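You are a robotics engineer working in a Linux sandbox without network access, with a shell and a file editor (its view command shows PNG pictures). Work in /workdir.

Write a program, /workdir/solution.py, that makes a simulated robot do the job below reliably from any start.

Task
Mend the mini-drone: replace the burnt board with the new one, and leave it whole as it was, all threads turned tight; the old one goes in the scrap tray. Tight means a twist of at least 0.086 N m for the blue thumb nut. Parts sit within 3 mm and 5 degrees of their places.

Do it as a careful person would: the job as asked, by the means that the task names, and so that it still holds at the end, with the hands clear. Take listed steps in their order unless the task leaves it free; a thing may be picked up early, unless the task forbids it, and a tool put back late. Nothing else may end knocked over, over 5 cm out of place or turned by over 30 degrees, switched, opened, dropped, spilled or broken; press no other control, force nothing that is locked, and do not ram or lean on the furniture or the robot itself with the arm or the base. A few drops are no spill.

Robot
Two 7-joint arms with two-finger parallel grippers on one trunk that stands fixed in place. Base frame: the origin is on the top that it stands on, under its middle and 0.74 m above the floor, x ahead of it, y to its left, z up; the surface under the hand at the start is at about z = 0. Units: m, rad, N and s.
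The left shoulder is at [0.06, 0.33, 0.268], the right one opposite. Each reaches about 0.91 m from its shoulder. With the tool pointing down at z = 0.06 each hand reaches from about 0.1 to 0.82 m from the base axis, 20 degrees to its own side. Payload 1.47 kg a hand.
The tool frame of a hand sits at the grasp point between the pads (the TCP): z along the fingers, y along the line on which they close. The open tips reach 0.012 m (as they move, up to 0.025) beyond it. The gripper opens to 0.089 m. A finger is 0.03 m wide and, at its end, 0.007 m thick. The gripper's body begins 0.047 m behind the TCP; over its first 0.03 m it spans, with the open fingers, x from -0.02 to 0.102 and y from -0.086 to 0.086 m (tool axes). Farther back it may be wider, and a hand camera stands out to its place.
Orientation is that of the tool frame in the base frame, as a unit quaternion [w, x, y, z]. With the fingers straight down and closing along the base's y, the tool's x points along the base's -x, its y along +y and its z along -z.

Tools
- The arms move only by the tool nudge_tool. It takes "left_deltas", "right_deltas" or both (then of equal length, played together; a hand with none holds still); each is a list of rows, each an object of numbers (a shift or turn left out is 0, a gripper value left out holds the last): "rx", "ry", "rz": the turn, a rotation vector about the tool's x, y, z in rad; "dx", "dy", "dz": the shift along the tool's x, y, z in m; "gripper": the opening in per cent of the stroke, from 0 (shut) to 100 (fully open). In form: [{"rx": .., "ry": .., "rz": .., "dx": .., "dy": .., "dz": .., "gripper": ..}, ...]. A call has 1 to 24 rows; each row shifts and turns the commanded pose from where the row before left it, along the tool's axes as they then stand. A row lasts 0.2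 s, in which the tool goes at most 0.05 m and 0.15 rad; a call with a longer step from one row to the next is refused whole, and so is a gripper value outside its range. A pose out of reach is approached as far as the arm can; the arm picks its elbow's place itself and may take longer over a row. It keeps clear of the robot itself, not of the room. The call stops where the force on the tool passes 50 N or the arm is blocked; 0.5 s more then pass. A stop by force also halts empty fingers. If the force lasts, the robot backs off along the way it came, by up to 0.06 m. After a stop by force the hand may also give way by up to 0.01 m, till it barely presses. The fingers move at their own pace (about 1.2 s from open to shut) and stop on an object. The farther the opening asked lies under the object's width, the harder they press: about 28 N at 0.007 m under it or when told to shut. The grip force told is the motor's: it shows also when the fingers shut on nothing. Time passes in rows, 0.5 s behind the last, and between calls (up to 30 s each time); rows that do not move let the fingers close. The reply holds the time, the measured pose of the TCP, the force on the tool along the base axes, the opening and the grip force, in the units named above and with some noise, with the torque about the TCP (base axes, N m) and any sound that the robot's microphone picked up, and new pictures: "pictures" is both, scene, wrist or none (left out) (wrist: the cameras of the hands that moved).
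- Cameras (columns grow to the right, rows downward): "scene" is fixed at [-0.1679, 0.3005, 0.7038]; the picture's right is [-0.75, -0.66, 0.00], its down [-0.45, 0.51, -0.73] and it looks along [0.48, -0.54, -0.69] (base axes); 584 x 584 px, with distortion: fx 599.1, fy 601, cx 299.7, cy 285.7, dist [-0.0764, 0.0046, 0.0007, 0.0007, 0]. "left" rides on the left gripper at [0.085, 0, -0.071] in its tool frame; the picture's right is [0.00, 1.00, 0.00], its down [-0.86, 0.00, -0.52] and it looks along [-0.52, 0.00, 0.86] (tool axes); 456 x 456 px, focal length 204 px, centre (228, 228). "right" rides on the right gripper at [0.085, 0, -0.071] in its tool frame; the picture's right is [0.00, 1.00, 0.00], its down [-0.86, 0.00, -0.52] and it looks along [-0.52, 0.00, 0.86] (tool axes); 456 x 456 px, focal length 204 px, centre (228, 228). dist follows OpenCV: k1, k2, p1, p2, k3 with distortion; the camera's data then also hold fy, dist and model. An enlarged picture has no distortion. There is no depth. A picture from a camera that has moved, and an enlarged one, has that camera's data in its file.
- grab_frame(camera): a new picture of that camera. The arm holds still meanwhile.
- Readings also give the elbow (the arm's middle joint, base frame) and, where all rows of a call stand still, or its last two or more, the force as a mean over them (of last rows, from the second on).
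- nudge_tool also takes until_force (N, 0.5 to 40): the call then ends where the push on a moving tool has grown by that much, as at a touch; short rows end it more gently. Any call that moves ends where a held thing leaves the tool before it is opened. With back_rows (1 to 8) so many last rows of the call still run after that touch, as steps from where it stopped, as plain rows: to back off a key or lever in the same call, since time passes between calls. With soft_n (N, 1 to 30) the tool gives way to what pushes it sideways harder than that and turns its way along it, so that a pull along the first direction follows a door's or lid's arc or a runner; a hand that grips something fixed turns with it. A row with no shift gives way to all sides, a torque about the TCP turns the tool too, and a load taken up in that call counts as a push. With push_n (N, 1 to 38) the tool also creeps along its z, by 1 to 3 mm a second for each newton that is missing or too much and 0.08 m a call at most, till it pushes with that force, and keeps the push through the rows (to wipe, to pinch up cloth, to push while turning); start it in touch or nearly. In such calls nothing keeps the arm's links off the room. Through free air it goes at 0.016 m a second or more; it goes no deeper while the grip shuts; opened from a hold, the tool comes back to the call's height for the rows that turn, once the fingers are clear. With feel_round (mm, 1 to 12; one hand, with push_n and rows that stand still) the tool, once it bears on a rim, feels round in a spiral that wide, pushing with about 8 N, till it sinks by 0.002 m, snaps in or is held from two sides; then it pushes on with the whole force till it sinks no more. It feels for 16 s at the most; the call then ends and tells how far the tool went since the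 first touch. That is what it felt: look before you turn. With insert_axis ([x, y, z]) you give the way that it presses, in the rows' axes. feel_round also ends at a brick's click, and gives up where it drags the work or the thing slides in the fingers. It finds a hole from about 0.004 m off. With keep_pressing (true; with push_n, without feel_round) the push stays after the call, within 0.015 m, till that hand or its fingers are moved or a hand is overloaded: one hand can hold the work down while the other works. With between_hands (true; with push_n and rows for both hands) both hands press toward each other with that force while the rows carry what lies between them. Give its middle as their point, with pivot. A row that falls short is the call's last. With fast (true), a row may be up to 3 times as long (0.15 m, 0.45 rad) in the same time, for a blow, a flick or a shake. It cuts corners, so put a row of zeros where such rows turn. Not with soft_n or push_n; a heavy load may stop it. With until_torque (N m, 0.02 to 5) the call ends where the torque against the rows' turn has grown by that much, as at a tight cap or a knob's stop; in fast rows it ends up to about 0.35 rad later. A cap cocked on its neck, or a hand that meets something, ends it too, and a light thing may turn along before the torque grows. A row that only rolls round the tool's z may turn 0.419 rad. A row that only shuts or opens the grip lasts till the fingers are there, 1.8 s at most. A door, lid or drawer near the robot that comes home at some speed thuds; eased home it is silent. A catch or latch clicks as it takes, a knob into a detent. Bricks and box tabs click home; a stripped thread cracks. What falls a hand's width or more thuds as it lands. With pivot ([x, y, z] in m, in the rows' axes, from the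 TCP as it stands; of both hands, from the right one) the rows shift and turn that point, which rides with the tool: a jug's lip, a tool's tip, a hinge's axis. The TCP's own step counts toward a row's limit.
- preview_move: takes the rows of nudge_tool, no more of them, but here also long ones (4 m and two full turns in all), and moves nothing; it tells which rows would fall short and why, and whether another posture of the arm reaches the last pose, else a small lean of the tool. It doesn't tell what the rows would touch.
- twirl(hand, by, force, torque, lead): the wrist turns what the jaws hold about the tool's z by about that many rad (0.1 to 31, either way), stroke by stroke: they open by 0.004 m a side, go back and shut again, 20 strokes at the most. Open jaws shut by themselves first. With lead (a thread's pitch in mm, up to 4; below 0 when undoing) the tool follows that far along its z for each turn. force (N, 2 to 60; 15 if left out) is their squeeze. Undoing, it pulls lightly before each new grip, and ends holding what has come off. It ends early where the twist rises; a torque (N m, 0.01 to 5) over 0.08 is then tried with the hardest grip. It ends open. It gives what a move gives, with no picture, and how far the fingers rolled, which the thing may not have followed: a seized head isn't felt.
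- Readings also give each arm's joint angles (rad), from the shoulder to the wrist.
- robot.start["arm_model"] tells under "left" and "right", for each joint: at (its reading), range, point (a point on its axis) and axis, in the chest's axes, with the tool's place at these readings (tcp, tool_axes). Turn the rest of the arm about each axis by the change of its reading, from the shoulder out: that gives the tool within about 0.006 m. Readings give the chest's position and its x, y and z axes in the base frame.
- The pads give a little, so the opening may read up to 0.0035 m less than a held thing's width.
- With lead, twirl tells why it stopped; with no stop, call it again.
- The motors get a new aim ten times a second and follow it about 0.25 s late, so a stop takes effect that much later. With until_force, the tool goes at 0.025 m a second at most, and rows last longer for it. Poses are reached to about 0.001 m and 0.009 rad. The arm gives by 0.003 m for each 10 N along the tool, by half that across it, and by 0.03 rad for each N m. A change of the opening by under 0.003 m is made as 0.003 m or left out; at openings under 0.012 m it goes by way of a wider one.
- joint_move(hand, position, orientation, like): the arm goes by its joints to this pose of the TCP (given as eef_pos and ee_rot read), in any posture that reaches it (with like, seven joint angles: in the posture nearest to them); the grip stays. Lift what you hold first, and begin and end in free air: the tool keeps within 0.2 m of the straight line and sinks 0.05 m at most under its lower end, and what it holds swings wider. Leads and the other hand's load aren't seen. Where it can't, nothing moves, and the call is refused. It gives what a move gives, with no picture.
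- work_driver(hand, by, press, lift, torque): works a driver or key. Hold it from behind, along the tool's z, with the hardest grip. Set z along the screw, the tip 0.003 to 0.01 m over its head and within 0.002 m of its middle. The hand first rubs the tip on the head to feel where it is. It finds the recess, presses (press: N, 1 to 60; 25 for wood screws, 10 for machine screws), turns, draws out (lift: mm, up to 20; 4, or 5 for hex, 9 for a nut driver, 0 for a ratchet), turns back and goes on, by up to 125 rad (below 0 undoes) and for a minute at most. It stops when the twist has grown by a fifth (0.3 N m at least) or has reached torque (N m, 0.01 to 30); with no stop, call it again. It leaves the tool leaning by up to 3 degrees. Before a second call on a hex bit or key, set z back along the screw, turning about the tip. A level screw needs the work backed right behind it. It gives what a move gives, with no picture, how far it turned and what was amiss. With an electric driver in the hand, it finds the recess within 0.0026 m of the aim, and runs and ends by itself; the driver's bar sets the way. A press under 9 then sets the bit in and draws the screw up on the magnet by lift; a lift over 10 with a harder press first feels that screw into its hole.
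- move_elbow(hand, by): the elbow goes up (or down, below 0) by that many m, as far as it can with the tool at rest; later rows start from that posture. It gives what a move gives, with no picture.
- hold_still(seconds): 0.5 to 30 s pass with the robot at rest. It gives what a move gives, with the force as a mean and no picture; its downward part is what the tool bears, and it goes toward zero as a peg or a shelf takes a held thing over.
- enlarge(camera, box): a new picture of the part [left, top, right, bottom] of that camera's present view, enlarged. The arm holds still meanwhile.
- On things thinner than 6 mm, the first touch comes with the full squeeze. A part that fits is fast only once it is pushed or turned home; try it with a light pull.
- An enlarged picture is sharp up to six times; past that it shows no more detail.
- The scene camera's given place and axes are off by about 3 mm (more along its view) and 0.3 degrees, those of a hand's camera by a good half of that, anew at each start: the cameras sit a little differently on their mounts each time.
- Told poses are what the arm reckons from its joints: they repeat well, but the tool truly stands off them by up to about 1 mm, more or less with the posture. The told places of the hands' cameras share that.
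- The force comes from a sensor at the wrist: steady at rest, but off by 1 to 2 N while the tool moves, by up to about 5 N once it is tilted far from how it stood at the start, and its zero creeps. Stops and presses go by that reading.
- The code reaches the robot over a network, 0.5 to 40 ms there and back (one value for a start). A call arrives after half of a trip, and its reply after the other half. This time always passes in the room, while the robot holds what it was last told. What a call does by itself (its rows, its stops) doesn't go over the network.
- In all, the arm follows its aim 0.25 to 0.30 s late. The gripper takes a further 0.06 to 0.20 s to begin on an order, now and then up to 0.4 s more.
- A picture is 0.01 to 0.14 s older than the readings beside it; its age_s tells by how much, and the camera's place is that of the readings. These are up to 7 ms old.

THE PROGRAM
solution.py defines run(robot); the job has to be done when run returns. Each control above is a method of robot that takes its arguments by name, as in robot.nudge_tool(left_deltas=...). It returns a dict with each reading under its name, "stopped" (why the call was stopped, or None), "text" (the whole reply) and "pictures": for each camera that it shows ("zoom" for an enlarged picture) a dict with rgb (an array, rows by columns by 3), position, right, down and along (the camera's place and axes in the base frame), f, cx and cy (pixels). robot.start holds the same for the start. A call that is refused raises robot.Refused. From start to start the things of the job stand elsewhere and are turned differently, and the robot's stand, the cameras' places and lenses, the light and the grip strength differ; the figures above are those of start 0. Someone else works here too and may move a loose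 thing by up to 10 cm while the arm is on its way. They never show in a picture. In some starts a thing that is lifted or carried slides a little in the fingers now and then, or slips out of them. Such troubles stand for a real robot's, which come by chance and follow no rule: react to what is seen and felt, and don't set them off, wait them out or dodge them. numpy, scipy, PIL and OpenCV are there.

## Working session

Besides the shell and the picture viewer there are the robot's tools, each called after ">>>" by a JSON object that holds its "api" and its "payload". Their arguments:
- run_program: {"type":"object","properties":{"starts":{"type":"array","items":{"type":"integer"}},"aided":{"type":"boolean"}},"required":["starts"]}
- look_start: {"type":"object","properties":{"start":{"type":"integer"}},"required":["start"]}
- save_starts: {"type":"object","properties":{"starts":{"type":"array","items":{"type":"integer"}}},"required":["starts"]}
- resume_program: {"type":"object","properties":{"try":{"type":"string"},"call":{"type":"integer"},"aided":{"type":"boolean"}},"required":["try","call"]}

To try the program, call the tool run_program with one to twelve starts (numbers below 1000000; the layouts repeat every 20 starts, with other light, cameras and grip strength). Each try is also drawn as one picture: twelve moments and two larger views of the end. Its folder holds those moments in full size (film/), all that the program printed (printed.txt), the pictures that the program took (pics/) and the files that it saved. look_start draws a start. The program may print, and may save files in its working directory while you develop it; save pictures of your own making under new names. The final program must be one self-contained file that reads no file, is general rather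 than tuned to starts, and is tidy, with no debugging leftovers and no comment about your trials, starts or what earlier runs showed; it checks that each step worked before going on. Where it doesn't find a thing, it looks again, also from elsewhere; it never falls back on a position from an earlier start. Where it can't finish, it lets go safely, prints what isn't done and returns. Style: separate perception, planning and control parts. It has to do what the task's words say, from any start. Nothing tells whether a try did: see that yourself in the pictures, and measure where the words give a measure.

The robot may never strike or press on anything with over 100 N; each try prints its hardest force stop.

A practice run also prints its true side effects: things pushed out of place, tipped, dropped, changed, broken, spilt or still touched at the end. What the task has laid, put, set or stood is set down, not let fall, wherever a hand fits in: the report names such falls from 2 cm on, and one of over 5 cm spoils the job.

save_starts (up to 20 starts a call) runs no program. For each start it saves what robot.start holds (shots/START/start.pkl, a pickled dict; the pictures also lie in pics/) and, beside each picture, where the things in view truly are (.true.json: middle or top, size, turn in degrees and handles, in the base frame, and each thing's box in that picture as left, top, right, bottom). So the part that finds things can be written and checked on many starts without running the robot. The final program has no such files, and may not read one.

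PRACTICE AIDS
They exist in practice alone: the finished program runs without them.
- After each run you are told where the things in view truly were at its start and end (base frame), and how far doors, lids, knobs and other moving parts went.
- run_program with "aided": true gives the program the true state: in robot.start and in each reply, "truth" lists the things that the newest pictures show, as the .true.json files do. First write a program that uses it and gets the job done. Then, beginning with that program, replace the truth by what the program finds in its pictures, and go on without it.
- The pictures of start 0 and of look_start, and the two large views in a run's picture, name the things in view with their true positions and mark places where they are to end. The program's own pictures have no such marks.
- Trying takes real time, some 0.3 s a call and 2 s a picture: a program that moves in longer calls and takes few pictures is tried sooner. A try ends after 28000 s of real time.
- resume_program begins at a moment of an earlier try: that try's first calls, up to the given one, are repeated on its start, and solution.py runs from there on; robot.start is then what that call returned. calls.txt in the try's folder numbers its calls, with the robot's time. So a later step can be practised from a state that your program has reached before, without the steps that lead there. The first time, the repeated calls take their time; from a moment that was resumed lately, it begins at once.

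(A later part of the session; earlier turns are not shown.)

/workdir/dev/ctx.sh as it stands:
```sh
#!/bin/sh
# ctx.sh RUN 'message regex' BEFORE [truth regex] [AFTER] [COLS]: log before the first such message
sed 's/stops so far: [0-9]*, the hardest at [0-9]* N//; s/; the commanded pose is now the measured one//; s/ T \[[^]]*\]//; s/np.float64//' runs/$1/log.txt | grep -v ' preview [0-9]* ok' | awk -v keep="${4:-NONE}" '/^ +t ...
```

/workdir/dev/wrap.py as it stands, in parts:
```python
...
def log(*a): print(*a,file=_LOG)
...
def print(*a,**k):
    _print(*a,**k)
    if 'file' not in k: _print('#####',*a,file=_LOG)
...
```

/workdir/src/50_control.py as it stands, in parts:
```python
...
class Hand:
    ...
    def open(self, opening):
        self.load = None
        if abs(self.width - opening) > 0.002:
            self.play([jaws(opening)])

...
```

>>> {"api": "run_program", "payload": {"starts": [0,2,4,8,9,13,14,18], "aided": true}}

```text
start 0: the program ran to its end; ended at 409 s after 263 calls; force stops 1, the hardest at 50 N; side effects: none; picture: runs/023_start0/film.png
truly, at the start (base frame, m): ducted frame middle [0.204, -0.113, 0.03], turned -78.0 degrees; new board middle [0.353, -0.087, 0.005], turned 112.0 degrees; drone canopy middle [0.205, -0.113, 0.043], turned -78.0 degrees; blue thumb nut middle [0.174, -0.119, 0.059], turned -78.0 degrees; blue thumb nut middle [0.235, -0.106, 0.059], turned -78.0 degrees; burnt board middle [0.205, -0.113, 0.038], turned -78.0 degrees; scrap tray top [0.23, -0.3, 0.004], turned -93.0 degrees; scrap tray middle [0.23, -0.3, 0.011], turned -93.0 degrees; mini-drone leaflet middle [0.525, -0.149, 0.133], turned -94.0 degrees; lithium cell middle [0.381, 0.193, 0.041], turned -90.0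 degrees; lithium cell middle [0.329, 0.193, 0.041], turned -90.0 degrees; lithium cell middle [0.381, 0.245, 0.041], turned -90.0 degrees; spares pad middle [0.23, 0.06, 0.004], turned -86.0 degrees; lithium cell middle [0.329, 0.245, 0.041], turned -90.0 degrees; cell stand middle [0.355, 0.245, 0.009], turned -90.0 degrees; lithium cell middle [0.381, 0.297, 0.041], turned -90.0 degrees
truly, at the end (base frame, m): ducted frame middle [0.202, -0.113, 0.03], turned -77.0 degrees; new board middle [0.353, -0.087, 0.005], turned 112.0 degrees; drone canopy middle [0.203, -0.112, 0.043], turned -77.0 degrees; blue thumb nut middle [0.357, -0.175, 0.006], turned 155.0 degrees; blue thumb nut middle [0.234, -0.106, 0.059], turned -77.0 degrees; burnt board middle [0.203, -0.112, 0.038], turned -77.0 degrees; scrap tray top [0.23, -0.3, 0.004], turned -93.0 degrees; scrap tray middle [0.23, -0.3, 0.011], turned -93.0 degrees; mini-drone leaflet middle [0.603, -0.146, 0.133], turned -90.0 degrees; spares pad middle [0.23, 0.06, 0.004], turned -86.0 degrees; lithium cell middle [0.381, 0.193, 0.041], turned -90.0 degrees; lithium cell middle [0.329, 0.193, 0.041], turned -90.0 degrees; red socket cap middle [0.243, 0.21, 0.014], turned -90.0 degrees
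done look 19
done take 73
DROP [326.  45.  75.] [([336.0, 42.0, 6.0], 45.0, 0), ([234.0, -105.0, 59.0], -78.0, 0)] 81
done recover 97
HELD [([336.0, 42.0, 46.0], 46.0, 0), ([234.0, -105.0, 59.0], -78.0, 0)]
DROP [ 347. -227.   60.] [([319.0, -266.0, 6.0], -78.0, 180), ([234.0, -105.0, 59.0], -78.0, 0)] 105
done recover 168
HELD [([322.0, 106.0, 46.0], -128.0, 0), ([234.0, -105.0, 59.0], -78.0, 0)]
DROP [336.   4.  75.] [([309.0, -49.0, 8.0], 160.0, 90), ([234.0, -105.0, 59.0], -78.0, 0)] 176
recover the arm didn't get through: stopped in row 12 (left hand): the force on the tool passed its limit at 50 N (the readings are from after the stop); the commanded pose is now the measured one 189
done recover 252
HELD [([316.0, 104.0, 46.0], 155.0, 0), ([234.0, -106.0, 59.0], -77.0, 0)]

start 2: the program ran to its end; ended at 331 s after 225 calls; force stops 0; side effects: none; picture: runs/023_start2/film.png
truly, at the start (base frame, m): ducted frame middle [0.352, -0.105, 0.03], turned -82.0 degrees; new board middle [0.176, -0.166, 0.005], turned 26.0 degrees; drone canopy middle [0.353, -0.105, 0.043], turned -82.0 degrees; blue thumb nut middle [0.322, -0.109, 0.059], turned -82.0 degrees; blue thumb nut middle [0.384, -0.1, 0.059], turned -82.0 degrees; burnt board middle [0.353, -0.105, 0.038], turned -82.0 degrees; scrap tray top [0.23, -0.3, 0.004], turned -93.0 degrees; mini-drone leaflet middle [0.569, -0.115, 0.133], turned -90.0 degrees; lithium cell middle [0.381, 0.193, 0.041], turned -90.0 degrees; lithium cell middle [0.329, 0.193, 0.041], turned -90.0 degrees; lithium cell middle [0.381, 0.245, 0.041], turned -90.0 degrees; lithium cell middle [0.329, 0.245, 0.041], turned -90.0 degrees; cell stand middle [0.355, 0.245, 0.009], turned -90.0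 degrees; spares pad middle [0.23, 0.06, 0.004], turned -86.0 degrees; lithium cell middle [0.381, 0.297, 0.041], turned -90.0 degrees; lithium cell middle [0.329, 0.297, 0.041], turned -90.0 degrees
truly, at the end (base frame, m): ducted frame middle [0.353, -0.104, 0.03], turned -82.0 degrees; new board middle [0.176, -0.167, 0.005], turned 25.0 degrees; drone canopy middle [0.354, -0.104, 0.043], turned -82.0 degrees; blue thumb nut middle [0.19, -0.091, 0.006], turned -73.0 degrees; blue thumb nut middle [0.384, -0.099, 0.059], turned -81.0 degrees; burnt board middle [0.354, -0.104, 0.038], turned -82.0 degrees; scrap tray top [0.23, -0.3, 0.004], turned -93.0 degrees; spares pad middle [0.23, 0.06, 0.004], turned -86.0 degrees; scrap tray middle [0.23, -0.3, 0.011], turned -93.0 degrees; lithium cell middle [0.329, 0.193, 0.041], turned -90.0 degrees; brass thumb nut middle [0.187, 0.21, 0.012], turned 90.0 degrees; lithium cell middle [0.381, 0.193, 0.041], turned -90.0 degrees; mini-drone leaflet middle [0.569, -0.115, 0.133], turned -90.0 degrees; small parts board middle [0.215, 0.245, 0.01], turned -90.0 degrees; lithium cell middle [0.329, 0.245, 0.041], turned -90.0 degrees; lithium cell middle [0.381, 0.245, 0.041], turned -90.0 degrees
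done look 19
done take 73
DROP [189. -59.  60.] [([205.0, -53.0, 6.0], 44.0, 0), ([384.0, -99.0, 59.0], -81.0, 0)] 80
done recover 119
HELD [([189.0, -91.0, 46.0], 44.0, 0), ([384.0, -99.0, 59.0], -81.0, 0)]
DROP [189. -59.  75.] [([228.0, -190.0, 8.0], 123.0, 90), ([384.0, -99.0, 59.0], -81.0, 0)] 127
done recover 189
HELD [([108.0, -140.0, 46.0], 167.0, 0), ([384.0, -99.0, 59.0], -81.0, 0)]
DROP [379.  78.  75.] [([348.0, 74.0, 6.0], -42.0, 0), ([384.0, -99.0, 59.0], -81.0, 0)] 198
done recover 214
HELD [([348.0, 74.0, 46.0], -43.0, 0), ([384.0, -99.0, 59.0], -81.0, 0)]

start 4: the program ran to its end; ended at 440 s after 326 calls; force stops 0; side effects: none; picture: runs/023_start4/film.png
truly, at the start (base frame, m): ducted frame middle [0.188, -0.147, 0.03], turned -90.0 degrees; new board middle [0.074, 0.039, 0.011], turned -17.0 degrees; drone canopy middle [0.189, -0.147, 0.043], turned -90.0 degrees; blue thumb nut middle [0.158, -0.147, 0.059], turned -90.0 degrees; blue thumb nut middle [0.22, -0.147, 0.059], turned -90.0 degrees; burnt board middle [0.189, -0.147, 0.038], turned -90.0 degrees; scrap tray top [0.18, -0.35, 0.004], turned -93.0 degrees; mini-drone leaflet middle [0.461, -0.208, 0.133], turned -93.0 degrees; lithium cell middle [0.331, 0.143, 0.041], turned -90.0 degrees; lithium cell middle [0.279, 0.143, 0.041], turned -90.0 degrees; lithium cell middle [0.331, 0.195, 0.041], turned -90.0 degrees; scrap tray middle [0.18, -0.35, 0.011], turned -93.0 degrees; lithium cell middle [0.279, 0.195, 0.041], turned -90.0 degrees; cell stand middle [0.305, 0.195, 0.009], turned -90.0 degrees; spares pad middle [0.121, 0.048, 0.004], turned -89.0 degrees; red socket cap middle [0.193, 0.16, 0.014], turned -90.0 degrees
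truly, at the end (base frame, m): ducted frame middle [0.189, -0.146, 0.03], turned -89.0 degrees; new board middle [0.074, 0.039, 0.011], turned -17.0 degrees; drone canopy middle [0.19, -0.146, 0.043], turned -89.0 degrees; blue thumb nut middle [0.316, -0.058, 0.006], turned -9.0 degrees; blue thumb nut middle [0.221, -0.145, 0.059], turned -89.0 degrees; scrap tray top [0.18, -0.35, 0.004], turned -93.0 degrees; mini-drone leaflet middle [0.461, -0.208, 0.133], turned -93.0 degrees; lithium cell middle [0.279, 0.143, 0.041], turned -90.0 degrees; spares pad middle [0.121, 0.048, 0.004], turned -89.0 degrees; red socket cap middle [0.193, 0.16, 0.014], turned -90.0 degrees; cell stand middle [0.305, 0.195, 0.009], turned -90.0 degrees; brass thumb nut middle [0.137, 0.16, 0.012], turned 90.0 degrees; small parts board middle [0.165, 0.195, 0.01], turned -90.0 degrees; scrap tray middle [0.18, -0.35, 0.011], turned -93.0 degrees; brass thumb nut middle [0.137, 0.23, 0.012], turned 90.0 degrees
done look 19
done take 73
DROP [222.  45.  75.] [([210.0, 35.0, 6.0], -107.0, 180), ([221.0, -145.0, 59.0], -89.0, 0)] 80
done recover 161
HELD [([279.0, 73.0, 45.0], -40.0, 0), ([221.0, -145.0, 59.0], -89.0, 0)]
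DROP [214.  59.  90.] [([132.0, 21.0, 14.0], -88.0, 0), ([221.0, -145.0, 59.0], -89.0, 0)] 169
done recover 195
HELD [([134.0, 22.0, 55.0], -88.0, 0), ([221.0, -145.0, 59.0], -89.0, 0)]
DROP [315. -59.  75.] [([304.0, -63.0, 8.0], 113.0, 45), ([221.0, -145.0, 59.0], -89.0, 0)] 204
done recover 315
HELD [([316.0, -58.0, 47.0], -39.0, 0), ([221.0, -145.0, 59.0], -89.0, 0)]

start 8: the program ran to its end; ended at 483 s after 315 calls; force stops 0; side effects: none; picture: runs/023_start8/film.png
truly, at the start (base frame, m): ducted frame middle [0.288, -0.127, 0.03], turned -93.0 degrees; new board middle [0.148, 0.02, 0.013], turned -42.0 degrees; drone canopy middle [0.289, -0.127, 0.043], turned -93.0 degrees; blue thumb nut middle [0.258, -0.126, 0.059], turned -93.0 degrees; blue thumb nut middle [0.32, -0.129, 0.059], turned -93.0 degrees; burnt board middle [0.289, -0.127, 0.038], turned -93.0 degrees; scrap tray top [0.23, -0.3, 0.004], turned -93.0 degrees; mini-drone leaflet middle [0.564, -0.056, 0.133], turned -91.0 degrees; lithium cell middle [0.381, 0.193, 0.041], turned -90.0 degrees; lithium cell middle [0.329, 0.193, 0.041], turned -90.0 degrees; lithium cell middle [0.381, 0.245, 0.041], turned -90.0 degrees; scrap tray middle [0.23, -0.3, 0.011], turned -93.0 degrees; lithium cell middle [0.329, 0.245, 0.041], turned -90.0 degrees; cell stand middle [0.355, 0.245, 0.009], turned -90.0 degrees; spares pad middle [0.167, 0.046, 0.004], turned -93.0 degrees; lithium cell middle [0.381, 0.297, 0.041], turned -90.0 degrees
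truly, at the end (base frame, m): ducted frame middle [0.289, -0.126, 0.03], turned -91.0 degrees; new board middle [0.148, 0.02, 0.013], turned -42.0 degrees; drone canopy middle [0.29, -0.126, 0.043], turned -91.0 degrees; blue thumb nut middle [0.284, 0.034, 0.006], turned 0.0 degrees; blue thumb nut middle [0.321, -0.127, 0.059], turned -91.0 degrees; burnt board middle [0.29, -0.126, 0.038], turned -91.0 degrees; scrap tray top [0.23, -0.3, 0.004], turned -93.0 degrees; spares pad middle [0.166, 0.045, 0.004], turned -93.0 degrees; lithium cell middle [0.329, 0.193, 0.041], turned -90.0 degrees; lithium cell middle [0.381, 0.193, 0.041], turned -90.0 degrees; red socket cap middle [0.243, 0.21, 0.014], turned -90.0 degrees; lithium cell middle [0.329, 0.245, 0.041], turned -90.0 degrees; brass thumb nut middle [0.187, 0.21, 0.012], turned 90.0 degrees; cell stand middle [0.355, 0.245, 0.009], turned -90.0 degrees; small parts board middle [0.215, 0.245, 0.01], turned -90.0 degrees; purple fuse middle [0.243, 0.28, 0.024], turned -90.0 degrees
done look 19
done take 73
DROP [261.  57.  60.] [([224.0, 50.0, 6.0], 25.0, 180), ([320.0, -126.0, 59.0], -91.0, 0)] 81
done recover 167
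HELD [([263.0, 35.0, 46.0], -158.0, 0), ([320.0, -126.0, 59.0], -91.0, 0)]
DROP [378.  15.  90.] [([403.0, 20.0, 8.0], -74.0, 90), ([320.0, -126.0, 59.0], -91.0, 0)] 175
done recover 239
HELD [([126.0, -132.0, 46.0], -39.0, 1), ([320.0, -126.0, 59.0], -91.0, 0)]
DROP [347.  25.  75.] [([404.0, -265.0, 8.0], -98.0, 90), ([320.0, -126.0, 59.0], -91.0, 0)] 248
done recover 304
HELD [([303.0, 114.0, 46.0], 0.0, 0), ([321.0, -127.0, 59.0], -91.0, 0)]

start 9: the program ran to its end; ended at 594 s after 408 calls; force stops 0; side effects: none; picture: runs/023_start9/film.png
truly, at the start (base frame, m): ducted frame middle [0.207, -0.162, 0.03], turned -80.0 degrees; new board middle [0.249, -0.001, 0.011], turned -155.0 degrees; drone canopy middle [0.208, -0.162, 0.043], turned -80.0 degrees; blue thumb nut middle [0.177, -0.167, 0.059], turned -80.0 degrees; blue thumb nut middle [0.238, -0.157, 0.059], turned -80.0 degrees; burnt board middle [0.208, -0.162, 0.038], turned -80.0 degrees; scrap tray top [0.28, -0.35, 0.004], turned -93.0 degrees; mini-drone leaflet middle [0.531, -0.173, 0.133], turned -99.0 degrees; lithium cell middle [0.431, 0.143, 0.041], turned -90.0 degrees; lithium cell middle [0.379, 0.143, 0.041], turned -90.0 degrees; spares pad middle [0.29, 0.023, 0.004], turned -68.0 degrees; lithium cell middle [0.431, 0.195, 0.041], turned -90.0 degrees; lithium cell middle [0.379, 0.195, 0.041], turned -90.0 degrees; cell stand middle [0.405, 0.195, 0.009], turned -90.0 degrees; red socket cap middle [0.293, 0.16, 0.014], turned -90.0 degrees; scrap tray middle [0.28, -0.35, 0.011], turned -93.0 degrees
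truly, at the end (base frame, m): ducted frame middle [0.207, -0.162, 0.03], turned -78.0 degrees; new board middle [0.249, -0.001, 0.011], turned -155.0 degrees; drone canopy middle [0.208, -0.162, 0.043], turned -78.0 degrees; blue thumb nut middle [0.189, 0.036, 0.006], turned -111.0 degrees; scrap tray top [0.28, -0.35, 0.004], turned -93.0 degrees; spares pad middle [0.29, 0.023, 0.004], turned -68.0 degrees; brass thumb nut middle [0.237, 0.16, 0.012], turned 90.0 degrees; red socket cap middle [0.293, 0.16, 0.014], turned -90.0 degrees; small parts board middle [0.265, 0.195, 0.01], turned -90.0 degrees; lithium cell middle [0.379, 0.143, 0.041], turned -90.0 degrees; lithium cell middle [0.379, 0.195, 0.041], turned -90.0 degrees; lithium cell middle [0.431, 0.143, 0.041], turned -90.0 degrees; lithium cell middle [0.379, 0.247, 0.041], turned -90.0 degrees; cell stand middle [0.405, 0.195, 0.009], turned -90.0 degrees; lithium cell middle [0.431, 0.195, 0.041], turned -90.0 degrees; lithium cell middle [0.431, 0.247, 0.041], turned -90.0 degrees
done look 19
done take 73
DROP [ 378. -132.   75.] [([418.0, -70.0, 8.0], 5.0, 90), ([238.0, -155.0, 59.0], -78.0, 0)] 80
done recover 156
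HELD [([189.0, 35.0, 46.0], 21.0, 0), ([238.0, -155.0, 59.0], -78.0, 0)]
DROP [368. -91.  60.] [([379.0, -143.0, 8.0], 62.0, 90), ([238.0, -155.0, 59.0], -78.0, 0)] 164
recover the first nut slipped out of the fingers 192
recover the first nut can't be taken square 290
done recover 315
HELD [([189.0, 25.0, 46.0], -161.0, 0), ([238.0, -155.0, 59.0], -78.0, 0)]
DROP [ 336. -259.   60.] [([365.0, -224.0, 8.0], -142.0, 90), ([238.0, -155.0, 59.0], -78.0, 0)] 323
done recover 397
HELD [([189.0, 36.0, 47.0], -112.0, 0), ([238.0, -155.0, 59.0], -78.0, 0)]

start 13: the program ran to its end; ended at 418 s after 275 calls; force stops 0; side effects: none; picture: runs/023_start13/film.png
truly, at the start (base frame, m): ducted frame middle [0.19, -0.119, 0.03], turned -78.0 degrees; new board middle [0.272, 0.136, 0.013], turned 5.0 degrees; drone canopy middle [0.191, -0.119, 0.043], turned -78.0 degrees; blue thumb nut middle [0.16, -0.126, 0.059], turned -78.0 degrees; blue thumb nut middle [0.221, -0.113, 0.059], turned -78.0 degrees; burnt board middle [0.191, -0.119, 0.038], turned -78.0 degrees; scrap tray top [0.23, -0.3, 0.004], turned -93.0 degrees; scrap tray middle [0.23, -0.3, 0.011], turned -93.0 degrees; mini-drone leaflet middle [0.459, -0.155, 0.133], turned -88.0 degrees; lithium cell middle [0.381, 0.193, 0.041], turned -90.0 degrees; lithium cell middle [0.329, 0.193, 0.041], turned -90.0 degrees; spares pad middle [0.264, 0.091, 0.004], turned -71.0 degrees; lithium cell middle [0.381, 0.245, 0.041], turned -90.0 degrees; lithium cell middle [0.329, 0.245, 0.041], turned -90.0 degrees; cell stand middle [0.355, 0.245, 0.009], turned -90.0 degrees; lithium cell middle [0.381, 0.297, 0.041], turned -90.0 degrees
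truly, at the end (base frame, m): ducted frame middle [0.189, -0.12, 0.03], turned -77.0 degrees; new board middle [0.272, 0.136, 0.013], turned 5.0 degrees; drone canopy middle [0.19, -0.12, 0.043], turned -77.0 degrees; blue thumb nut middle [0.251, -0.013, 0.006], turned -5.0 degrees; blue thumb nut middle [0.22, -0.113, 0.059], turned -77.0 degrees; burnt board middle [0.191, -0.12, 0.038], turned -77.0 degrees; scrap tray top [0.23, -0.3, 0.004], turned -93.0 degrees; spares pad middle [0.264, 0.091, 0.004], turned -71.0 degrees; mini-drone leaflet middle [0.459, -0.155, 0.133], turned -88.0 degrees; lithium cell middle [0.329, 0.193, 0.041], turned -90.0 degrees; lithium cell middle [0.381, 0.193, 0.041], turned -90.0 degrees; red socket cap middle [0.243, 0.21, 0.014], turned -90.0 degrees; brass thumb nut middle [0.187, 0.21, 0.012], turned 90.0 degrees; lithium cell middle [0.329, 0.245, 0.041], turned -90.0 degrees; lithium cell middle [0.381, 0.245, 0.041], turned -90.0 degrees; small parts board middle [0.215, 0.245, 0.01], turned -90.0 degrees
done look 19
done take 73
DROP [179.  46.  90.] [([198.0, 26.0, 6.0], 152.0, 0), ([220.0, -113.0, 59.0], -77.0, 0)] 81
done recover 97
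HELD [([198.0, 26.0, 46.0], 152.0, 1), ([220.0, -113.0, 59.0], -77.0, 0)]
DROP [ 315. -227.   60.] [([340.0, -167.0, 8.0], -135.0, 90), ([220.0, -113.0, 59.0], -77.0, 0)] 105
recover the arm didn't get through: out of reach 137
done recover 167
HELD [([311.0, 5.0, 46.0], 153.0, 0), ([220.0, -113.0, 59.0], -77.0, 0)]
DROP [315.  -6.  60.] [([251.0, -13.0, 6.0], -5.0, 180), ([220.0, -113.0, 59.0], -77.0, 0)] 175
recover the fingers missed the first nut 198
recover the fingers missed the first nut 213
recover the fingers missed the first nut 235
recover the fingers missed the first nut 250
recover the fingers missed the first nut 272

start 14: the program ran to its end; ended at 213 s after 151 calls; force stops 0; side effects: none; picture: runs/023_start14/film.png
truly, at the start (base frame, m): ducted frame middle [0.29, -0.127, 0.03], turned -90.0 degrees; new board middle [0.352, 0.073, 0.005], turned -121.0 degrees; drone canopy middle [0.291, -0.127, 0.043], turned -90.0 degrees; blue thumb nut middle [0.26, -0.127, 0.059], turned -90.0 degrees; blue thumb nut middle [0.322, -0.127, 0.059], turned -90.0 degrees; burnt board middle [0.291, -0.127, 0.038], turned -90.0 degrees; scrap tray top [0.23, -0.3, 0.004], turned -93.0 degrees; mini-drone leaflet middle [0.538, -0.121, 0.133], turned -82.0 degrees; scrap tray middle [0.23, -0.3, 0.011], turned -93.0 degrees; lithium cell middle [0.381, 0.193, 0.041], turned -90.0 degrees; lithium cell middle [0.329, 0.193, 0.041], turned -90.0 degrees; lithium cell middle [0.381, 0.245, 0.041], turned -90.0 degrees; spares pad middle [0.23, 0.06, 0.004], turned -86.0 degrees; lithium cell middle [0.329, 0.245, 0.041], turned -90.0 degrees; cell stand middle [0.355, 0.245, 0.009], turned -90.0 degrees; lithium cell middle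 [0.381, 0.297, 0.041], turned -90.0 degrees
truly, at the end (base frame, m): ducted frame middle [0.289, -0.127, 0.03], turned -89.0 degrees; new board middle [0.352, 0.073, 0.005], turned -121.0 degrees; drone canopy middle [0.29, -0.127, 0.043], turned -89.0 degrees; blue thumb nut middle [0.143, -0.136, 0.008], turned 119.0 degrees; blue thumb nut middle [0.321, -0.126, 0.059], turned -89.0 degrees; burnt board middle [0.29, -0.127, 0.038], turned -89.0 degrees; scrap tray top [0.23, -0.3, 0.004], turned -93.0 degrees; spares pad middle [0.23, 0.06, 0.004], turned -86.0 degrees; scrap tray middle [0.23, -0.3, 0.011], turned -93.0 degrees; brass thumb nut middle [0.187, 0.21, 0.012], turned 90.0 degrees; mini-drone leaflet middle [0.538, -0.121, 0.133], turned -82.0 degrees; lithium cell middle [0.329, 0.193, 0.041], turned -90.0 degrees; red socket cap middle [0.243, 0.21, 0.014], turned -90.0 degrees; lithium cell middle [0.381, 0.193, 0.041], turned -90.0 degrees; small parts board middle [0.215, 0.245, 0.01], turned -90.0 degrees; lithium cell middle [0.329, 0.245, 0.041], turned -90.0 degrees
done look 19
done take 73
DROP [ 128. -101.   60.] [([143.0, -136.0, 8.0], 119.0, 90), ([321.0, -126.0, 59.0], -89.0, 0)] 81
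recover the first nut is out of reach 90
recover the first nut is out of reach 101
recover the first nut is out of reach 119
recover the first nut is out of reach 130
recover the first nut is out of reach 146

start 18: the program ran to its end; ended at 470 s after 318 calls; force stops 0; side effects: none; picture: runs/023_start18/film.png
truly, at the start (base frame, m): ducted frame middle [0.281, -0.118, 0.03], turned -97.0 degrees; new board middle [0.133, -0.002, 0.005], turned -102.0 degrees; drone canopy middle [0.282, -0.119, 0.043], turned -97.0 degrees; blue thumb nut middle [0.251, -0.115, 0.059], turned -97.0 degrees; blue thumb nut middle [0.312, -0.123, 0.059], turned -97.0 degrees; burnt board middle [0.282, -0.119, 0.038], turned -97.0 degrees; scrap tray top [0.23, -0.3, 0.004], turned -93.0 degrees; scrap tray middle [0.23, -0.3, 0.011], turned -93.0 degrees; mini-drone leaflet middle [0.525, -0.055, 0.133], turned -90.0 degrees; lithium cell middle [0.381, 0.193, 0.041], turned -90.0 degrees; lithium cell middle [0.329, 0.193, 0.041], turned -90.0 degrees; lithium cell middle [0.381, 0.245, 0.041], turned -90.0 degrees; spares pad middle [0.23, 0.06, 0.004], turned -86.0 degrees; lithium cell middle [0.329, 0.245, 0.041], turned -90.0 degrees; cell stand middle [0.355, 0.245, 0.009], turned -90.0 degrees; lithium cell middle [0.381, 0.297, 0.041], turned -90.0 degrees
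truly, at the end (base frame, m): ducted frame middle [0.285, -0.118, 0.03], turned -97.0 degrees; new board middle [0.061, 0.056, 0.005], turned -115.0 degrees; drone canopy middle [0.286, -0.118, 0.043], turned -97.0 degrees; blue thumb nut middle [0.115, -0.133, 0.006], turned -70.0 degrees; blue thumb nut middle [0.316, -0.122, 0.059], turned -97.0 degrees; scrap tray top [0.23, -0.3, 0.004], turned -93.0 degrees; scrap tray middle [0.23, -0.3, 0.011], turned -93.0 degrees; spares pad middle [0.23, 0.06, 0.004], turned -86.0 degrees; red socket cap middle [0.243, 0.21, 0.014], turned -90.0 degrees; lithium cell middle [0.329, 0.193, 0.041], turned -90.0 degrees; mini-drone leaflet middle [0.525, -0.055, 0.133], turned -90.0 degrees; small parts board middle [0.215, 0.245, 0.01], turned -90.0 degrees; lithium cell middle [0.381, 0.193, 0.041], turned -90.0 degrees
done look 19
done take 73
DROP [336.  77.  60.] [([369.0, 88.0, 6.0], -134.0, 180), ([313.0, -122.0, 59.0], -96.0, 0)] 81
done recover 172
HELD [([151.0, 54.0, 46.0], -5.0, 1), ([315.0, -122.0, 59.0], -96.0, 0)]
DROP [346.  67.  60.] [([325.0, 38.0, 6.0], 122.0, 180), ([315.0, -122.0, 59.0], -96.0, 0)] 181
done recover 271
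HELD [([152.0, 55.0, 46.0], 170.0, 0), ([316.0, -122.0, 59.0], -97.0, 0)]
DROP [357.  57.  75.] [([363.0, 120.0, 6.0], -70.0, 0), ([316.0, -122.0, 59.0], -97.0, 0)] 280
done recover 307
HELD [([363.0, 120.0, 47.0], -70.0, 0), ([316.0, -122.0, 59.0], -97.0, 0)]
```

```bash
cd /workdir && grep -v truth runs/023_start0/log.txt | grep -B12 -m1 'passed its limit' | grep -v "fit \|  go "| sed 's/ T \[[^]]*\]//' | cut -c1-220; echo; dev/ctx.sh 023_start13 'fingers missed' 14 'blue' 0 200 | grep -v "  go "; echo; python - <<'EOF'
import re
for s in (4,9,18,8,2):
    print('start',s); last=None; out=[]
    for l in open(f'/workdir/runs/023_start{s}/log.txt'):
        m=re.match(r' +truth blue thumb nut (\[.*?\]) (\S+) (\S+)',l)
        if m:
            c=eval(m.group(1))
            if c[2]<0.012:
                k=(round(c[0]*200)*5,round(c[1]*200)*5,int(m.group(3)))
                if k!=last and not(last and abs(k[0]-last[0])<6 and abs(k[1]-last[1])<6 and k[2]==last[2]): out.append(k); last=k
        if 'DROP' in l: out.append('|')
        if l.startswith('    lower'): out.append('L'+l.split()[1])
    print(*out)
EOF
```

```text
183 nudge 1 [100]  t=276.5 [0.3356, 0.003, 0.1159] q7 -0.6 w 0.0887 F [0.05, -0.09, 0.19] 
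184 nudge 14   t=279.9 [0.2996, -0.0501, 0.3301] q7 -0.529 E [0.0819, 0.3158, 0.5649] w 0.0887 F [0.01, -0.37, 0.05] 
185 grab_frame {'camera': 'left'}
186 nudge 16   t=283.6 [0.33, -0.0796, 0.3303] q7 0.981 E [0.092, 0.2761, 0.5591] w 0.0887 F [0.01, -0.23, 0.09] 
187 grab_frame {'camera': 'left'}
    survey ('[202.5 -110.0 33.0] y-165.0 t0.0', '[227.3 -300.6 12.0] y86.4 t0.0', '[229.7 60.1 8.0] y3.2 t0.0')
    candidates [[568.0, -39.0, 2.0], [206.0, -108.0, 2.0]]
188 preview 5 ok
189 nudge 16   t=289.0 [0.5561, 0.0002, 0.156] q7 1.857 E [0.1729, 0.176, 0.497] w 0.0892 F [-2.2, 0.3, 1.8] stops so far: 1, the hardest at 50 N | stopped in row 12 (left hand): the force on the tool passed its limit at

    fit thumb nut 2 from [246.4 -13.1 8.0] y-140.4 t90.0 to [244.8 -13.1 3.4] y173.3 t75.4 0.43 
    fit thumb nut 2 from [248.2 -17.4 8.0] y135.0 t90.0 to [246.6 -17.1 3.6] y151.1 t73.5 0.41 
193 nudge 1 [29]  t=298.0 [0.2522, -0.013, 0.1179] q7 1.178 w 0.0256 F [-0.12, 0.06, 0.21] 
194 nudge 13   t=301.1 [0.2557, -0.0195, 0.1115] q7 0.25 E [0.101, 0.308, 0.5619] w 0.0256 F [0.14, -0.22, 0.11] 
195 enlarge {'camera': 'left', 'box': [189, 177, 265, 253]}
      truth blue thumb nut [0.251, -0.013, 0.006] -5.0 180 [0.0, 0.012]
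      truth blue thumb nut [0.22, -0.113, 0.059] -77.0 0 [0.053, 0.065]
    fit thumb nut 1 from [251.4 -13.1 11.9] y173.4 t180.0 to [251.5 -12.5 11.9] y173.4 t180.0 0.62 
196 nudge 6   t=302.9 [0.2566, -0.0187, 0.0703] q7 0.012 w 0.0256 F [0.37, -0.3, -0.1] 
197 nudge 10  {'until_force': 3.0} t=305.5 [0.2565, -0.0191, 0.0566] q7 -0.061 w 0.0256 F [0.6, 0.1, 0.3] 
    held_as [-8.2719 -0.     44.7086] 0.1
198 nudge 1 [0]  t=306.6 [0.2566, -0.0191, 0.0566] q7 -0.063 w 0.0 F [0.44, 0.08, 0.26] 
##### recover the fingers missed the first nut 198

start 4
(210, 35, 180) | L6.15 L1.05 (285, 85, 90) L9.35 L0.05 (275, 85, 0) | (305, -65, 45) | (305, -65, 46) L0.18 (445, 125, 45) (445, 125, 46) L0.12 (315, -60, 0) L-0.37
start 9
(420, -70, 90) | L-0.05 (195, 45, 0) L-0.0 (190, 35, 0) (380, -145, 90) | (380, -145, 91) (385, -70, 180) L0.47 (195, 45, 90) L-0.05 (195, 45, 0) L0.1 (190, 25, 0) L-0.3 (365, -225, 90) | L0.15 (180, 35, 0) L0.0 (190, 35, 0) L-0.1
start 18
(370, 90, 180) | L14.35 L1.05 (150, 55, 90) L14.35 L0.25 (150, 55, 0) (150, 55, 1) (325, 40, 180) | (325, 40, 179) L11.65 L1.95 (140, 55, 90) L10.35 L0.15 (150, 55, 0) (365, 120, 0) | L-0.4
start 8
(225, 50, 180) | L1.62 (425, 35, 90) (425, 35, 91) L0.65 (250, 105, 0) (250, 105, 5) L-0.35 (265, 35, 0) (405, 20, 90) | (405, 20, 91) L0.45 (250, 105, 0) L0.1 (125, -135, 0) (125, -130, 1) (405, -265, 90) | L0.55 (305, 115, 0) L0.2
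start 2
(205, -55, 0) | L0.0 (190, -90, 0) (230, -190, 90) | L13.05 L-0.05 (110, -140, 0) (350, 75, 0) | L-0.1
```

```bash
cd /workdir && dev/ctx.sh 023_start18 'lower 14.35' 7 NONE 0 230 | grep -v "  go "; dev/ctx.sh 023_start2 'lower 13.05' 7 NONE 0 230 | grep -v "  go \|fit"; dev/ctx.sh 023_start4 'lower 9.35' 7 NONE 0 230 | grep -v "  go \|fit"; dev/ctx.sh 023_start9 'slipped' 9 'blue' 0 230 | grep -v "  go \|fit"; dev/ctx.sh 023_start13 'out of reach [0-9]' 5 NONE 0 300 | grep -v "  go \|fit"; grep -h joint_ runs/023*/log.txt | grep left | cut -c1-230 | head -5
```

```text
    fit thumb nut 1 from [104.1 -154.2 52.4] y-140.9 t119.4 to [104.2 -154.3 52.3] y-140.9 t119.9 0.19 
    check_grip (0.13, array([-7.6336, -0.    , 14.9276]), (-0.1))
102 nudge 7  {'until_force': 6} t=166.2 [0.1163, -0.144, 0.0401] q7 -2.707 [1.5, 0.5, -0.5, 2.3, 1.7, 1.3, -2.7] w 0.016 F [-0.3, 0.2, 0.1] 
103 nudge 5   t=167.8 [0.1166, -0.1443, 0.0387] q7 -2.709 w 0.016 F [-1.92, 0.17, 4.61] 
104 nudge 5   t=169.3 [0.1171, -0.145, 0.0386] q7 -2.709 w 0.016 F [-2.57, 0.45, 9.16] 
105 nudge 12  {'until_force': 3.0} t=170.2 [0.1172, -0.145, 0.0391] q7 -2.705 w 0.016 F [-0.1, -0.4, 2.3] stopped in row 2 (left hand): the force on the tool changed by as much as was asked; the commanded pose now lies on the row'
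    lower 14.35
    check_grip (0.28, array([-13.9622,  -0.    ,  17.8197]), (86.1))
157 nudge 7  {'until_force': 6} t=243.0 [0.1578, -0.1051, 0.0397] q7 -2.632 [0.4, 0.6, 0.5, 2.3, 1.1, 1.0, -2.6] w 0.0156 F [0.5, 0.5, 0.5] 
158 nudge 5   t=244.6 [0.1579, -0.105, 0.0384] q7 -2.632 w 0.0156 F [0.62, 0.83, 2.85] 
159 nudge 5   t=246.2 [0.1579, -0.1053, 0.0375] q7 -2.637 w 0.0156 F [0.41, 1.27, 6.08] 
160 nudge 12  {'until_force': 3.0} t=247.3 [0.1573, -0.105, 0.0378] q7 -2.639 w 0.0156 F [0.1, 1.4, 3.4] stopped in row 3 (left hand): the force on the tool changed by as much as was asked; the commanded pose now lies on the row's
    lower 13.05
    check_grip (inf, array([-13.7733,   0.0274,  18.86  ]), (87.0))
134 nudge 7  {'until_force': 6} t=214.9 [0.2215, 0.0641, 0.0396] q7 3.012 [1.2, 0.7, 0.1, 1.9, -0.3, 1.7, 3.0] w 0.0173 F [1.1, 3.3, 0.4] 
135 nudge 5   t=216.5 [0.2214, 0.064, 0.0368] q7 3.012 w 0.0173 F [1.3, 3.23, 0.32] 
136 nudge 12  {'until_force': 3.0} t=217.9 [0.2215, 0.0637, 0.0341] q7 3.014 w 0.0173 F [1.3, 4.1, 2.2] stopped in row 4 (left hand): the force on the tool changed by as much as was asked; the commanded pose now lies on the row's 
    lower 9.35
189 nudge 7   t=292.3 [0.3845, -0.1488, 0.068] q7 0.093 w 0.0175 F [0.0, -0.5, 0.0] 
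190 enlarge {'camera': 'left', 'box': [189, 244, 265, 320]}
      truth blue thumb nut [0.378, -0.143, 0.048] 63.0 91 [0.038, 0.059]
      truth blue thumb nut [0.238, -0.155, 0.059] -78.0 0 [0.053, 0.065]
    check_grip (inf, array([-14.4985,   0.0262,  19.8863]), (86.6))
192 nudge 24   t=296.2 [0.3731, -0.037, 0.1348] q7 1.887 E [0.0899, 0.2788, 0.56] w 0.0 F [0.1, 0.0, 0.5] heard: thud | stopped in row 13 (left hand): the held thing left the tool
##### recover the first nut slipped out of the fingers 192
    check_grip (inf, array([-13.4181,  -0.0276,  18.3778]), (86.6))
133 preview 12 fall short: row 9, 10, 11, 12 (row 9: the arm would meet the other arm; short by 0.003 m and 0.157 rad; another posture of the arm reaches the last po
134 preview 12 fall short: row 9, 10, 11, 12 (row 9: the arm would meet the other arm; short by 0.004 m and 0.175 rad; another posture of the arm reaches the last po
136 nudge 24   t=217.6 [0.3044, -0.0722, 0.1351] q7 -1.454 E [0.0781, 0.2879, 0.562] w 0.0172 F [0.5, -0.1, 0.5] 
137 nudge 23   t=223.0 [0.2856, -0.0114, 0.1346] q7 1.187 E [-0.212, 0.2109, 0.2471] w 0.0172 F [0.7, -0.6, 0.9] left hand out of reach, approached as far as the arm can: row 15 (row 15: the arm would meet the robot's body; short by 0.004 m and 0.105 rad)
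##### recover the arm didn't get through: out of reach 137
```

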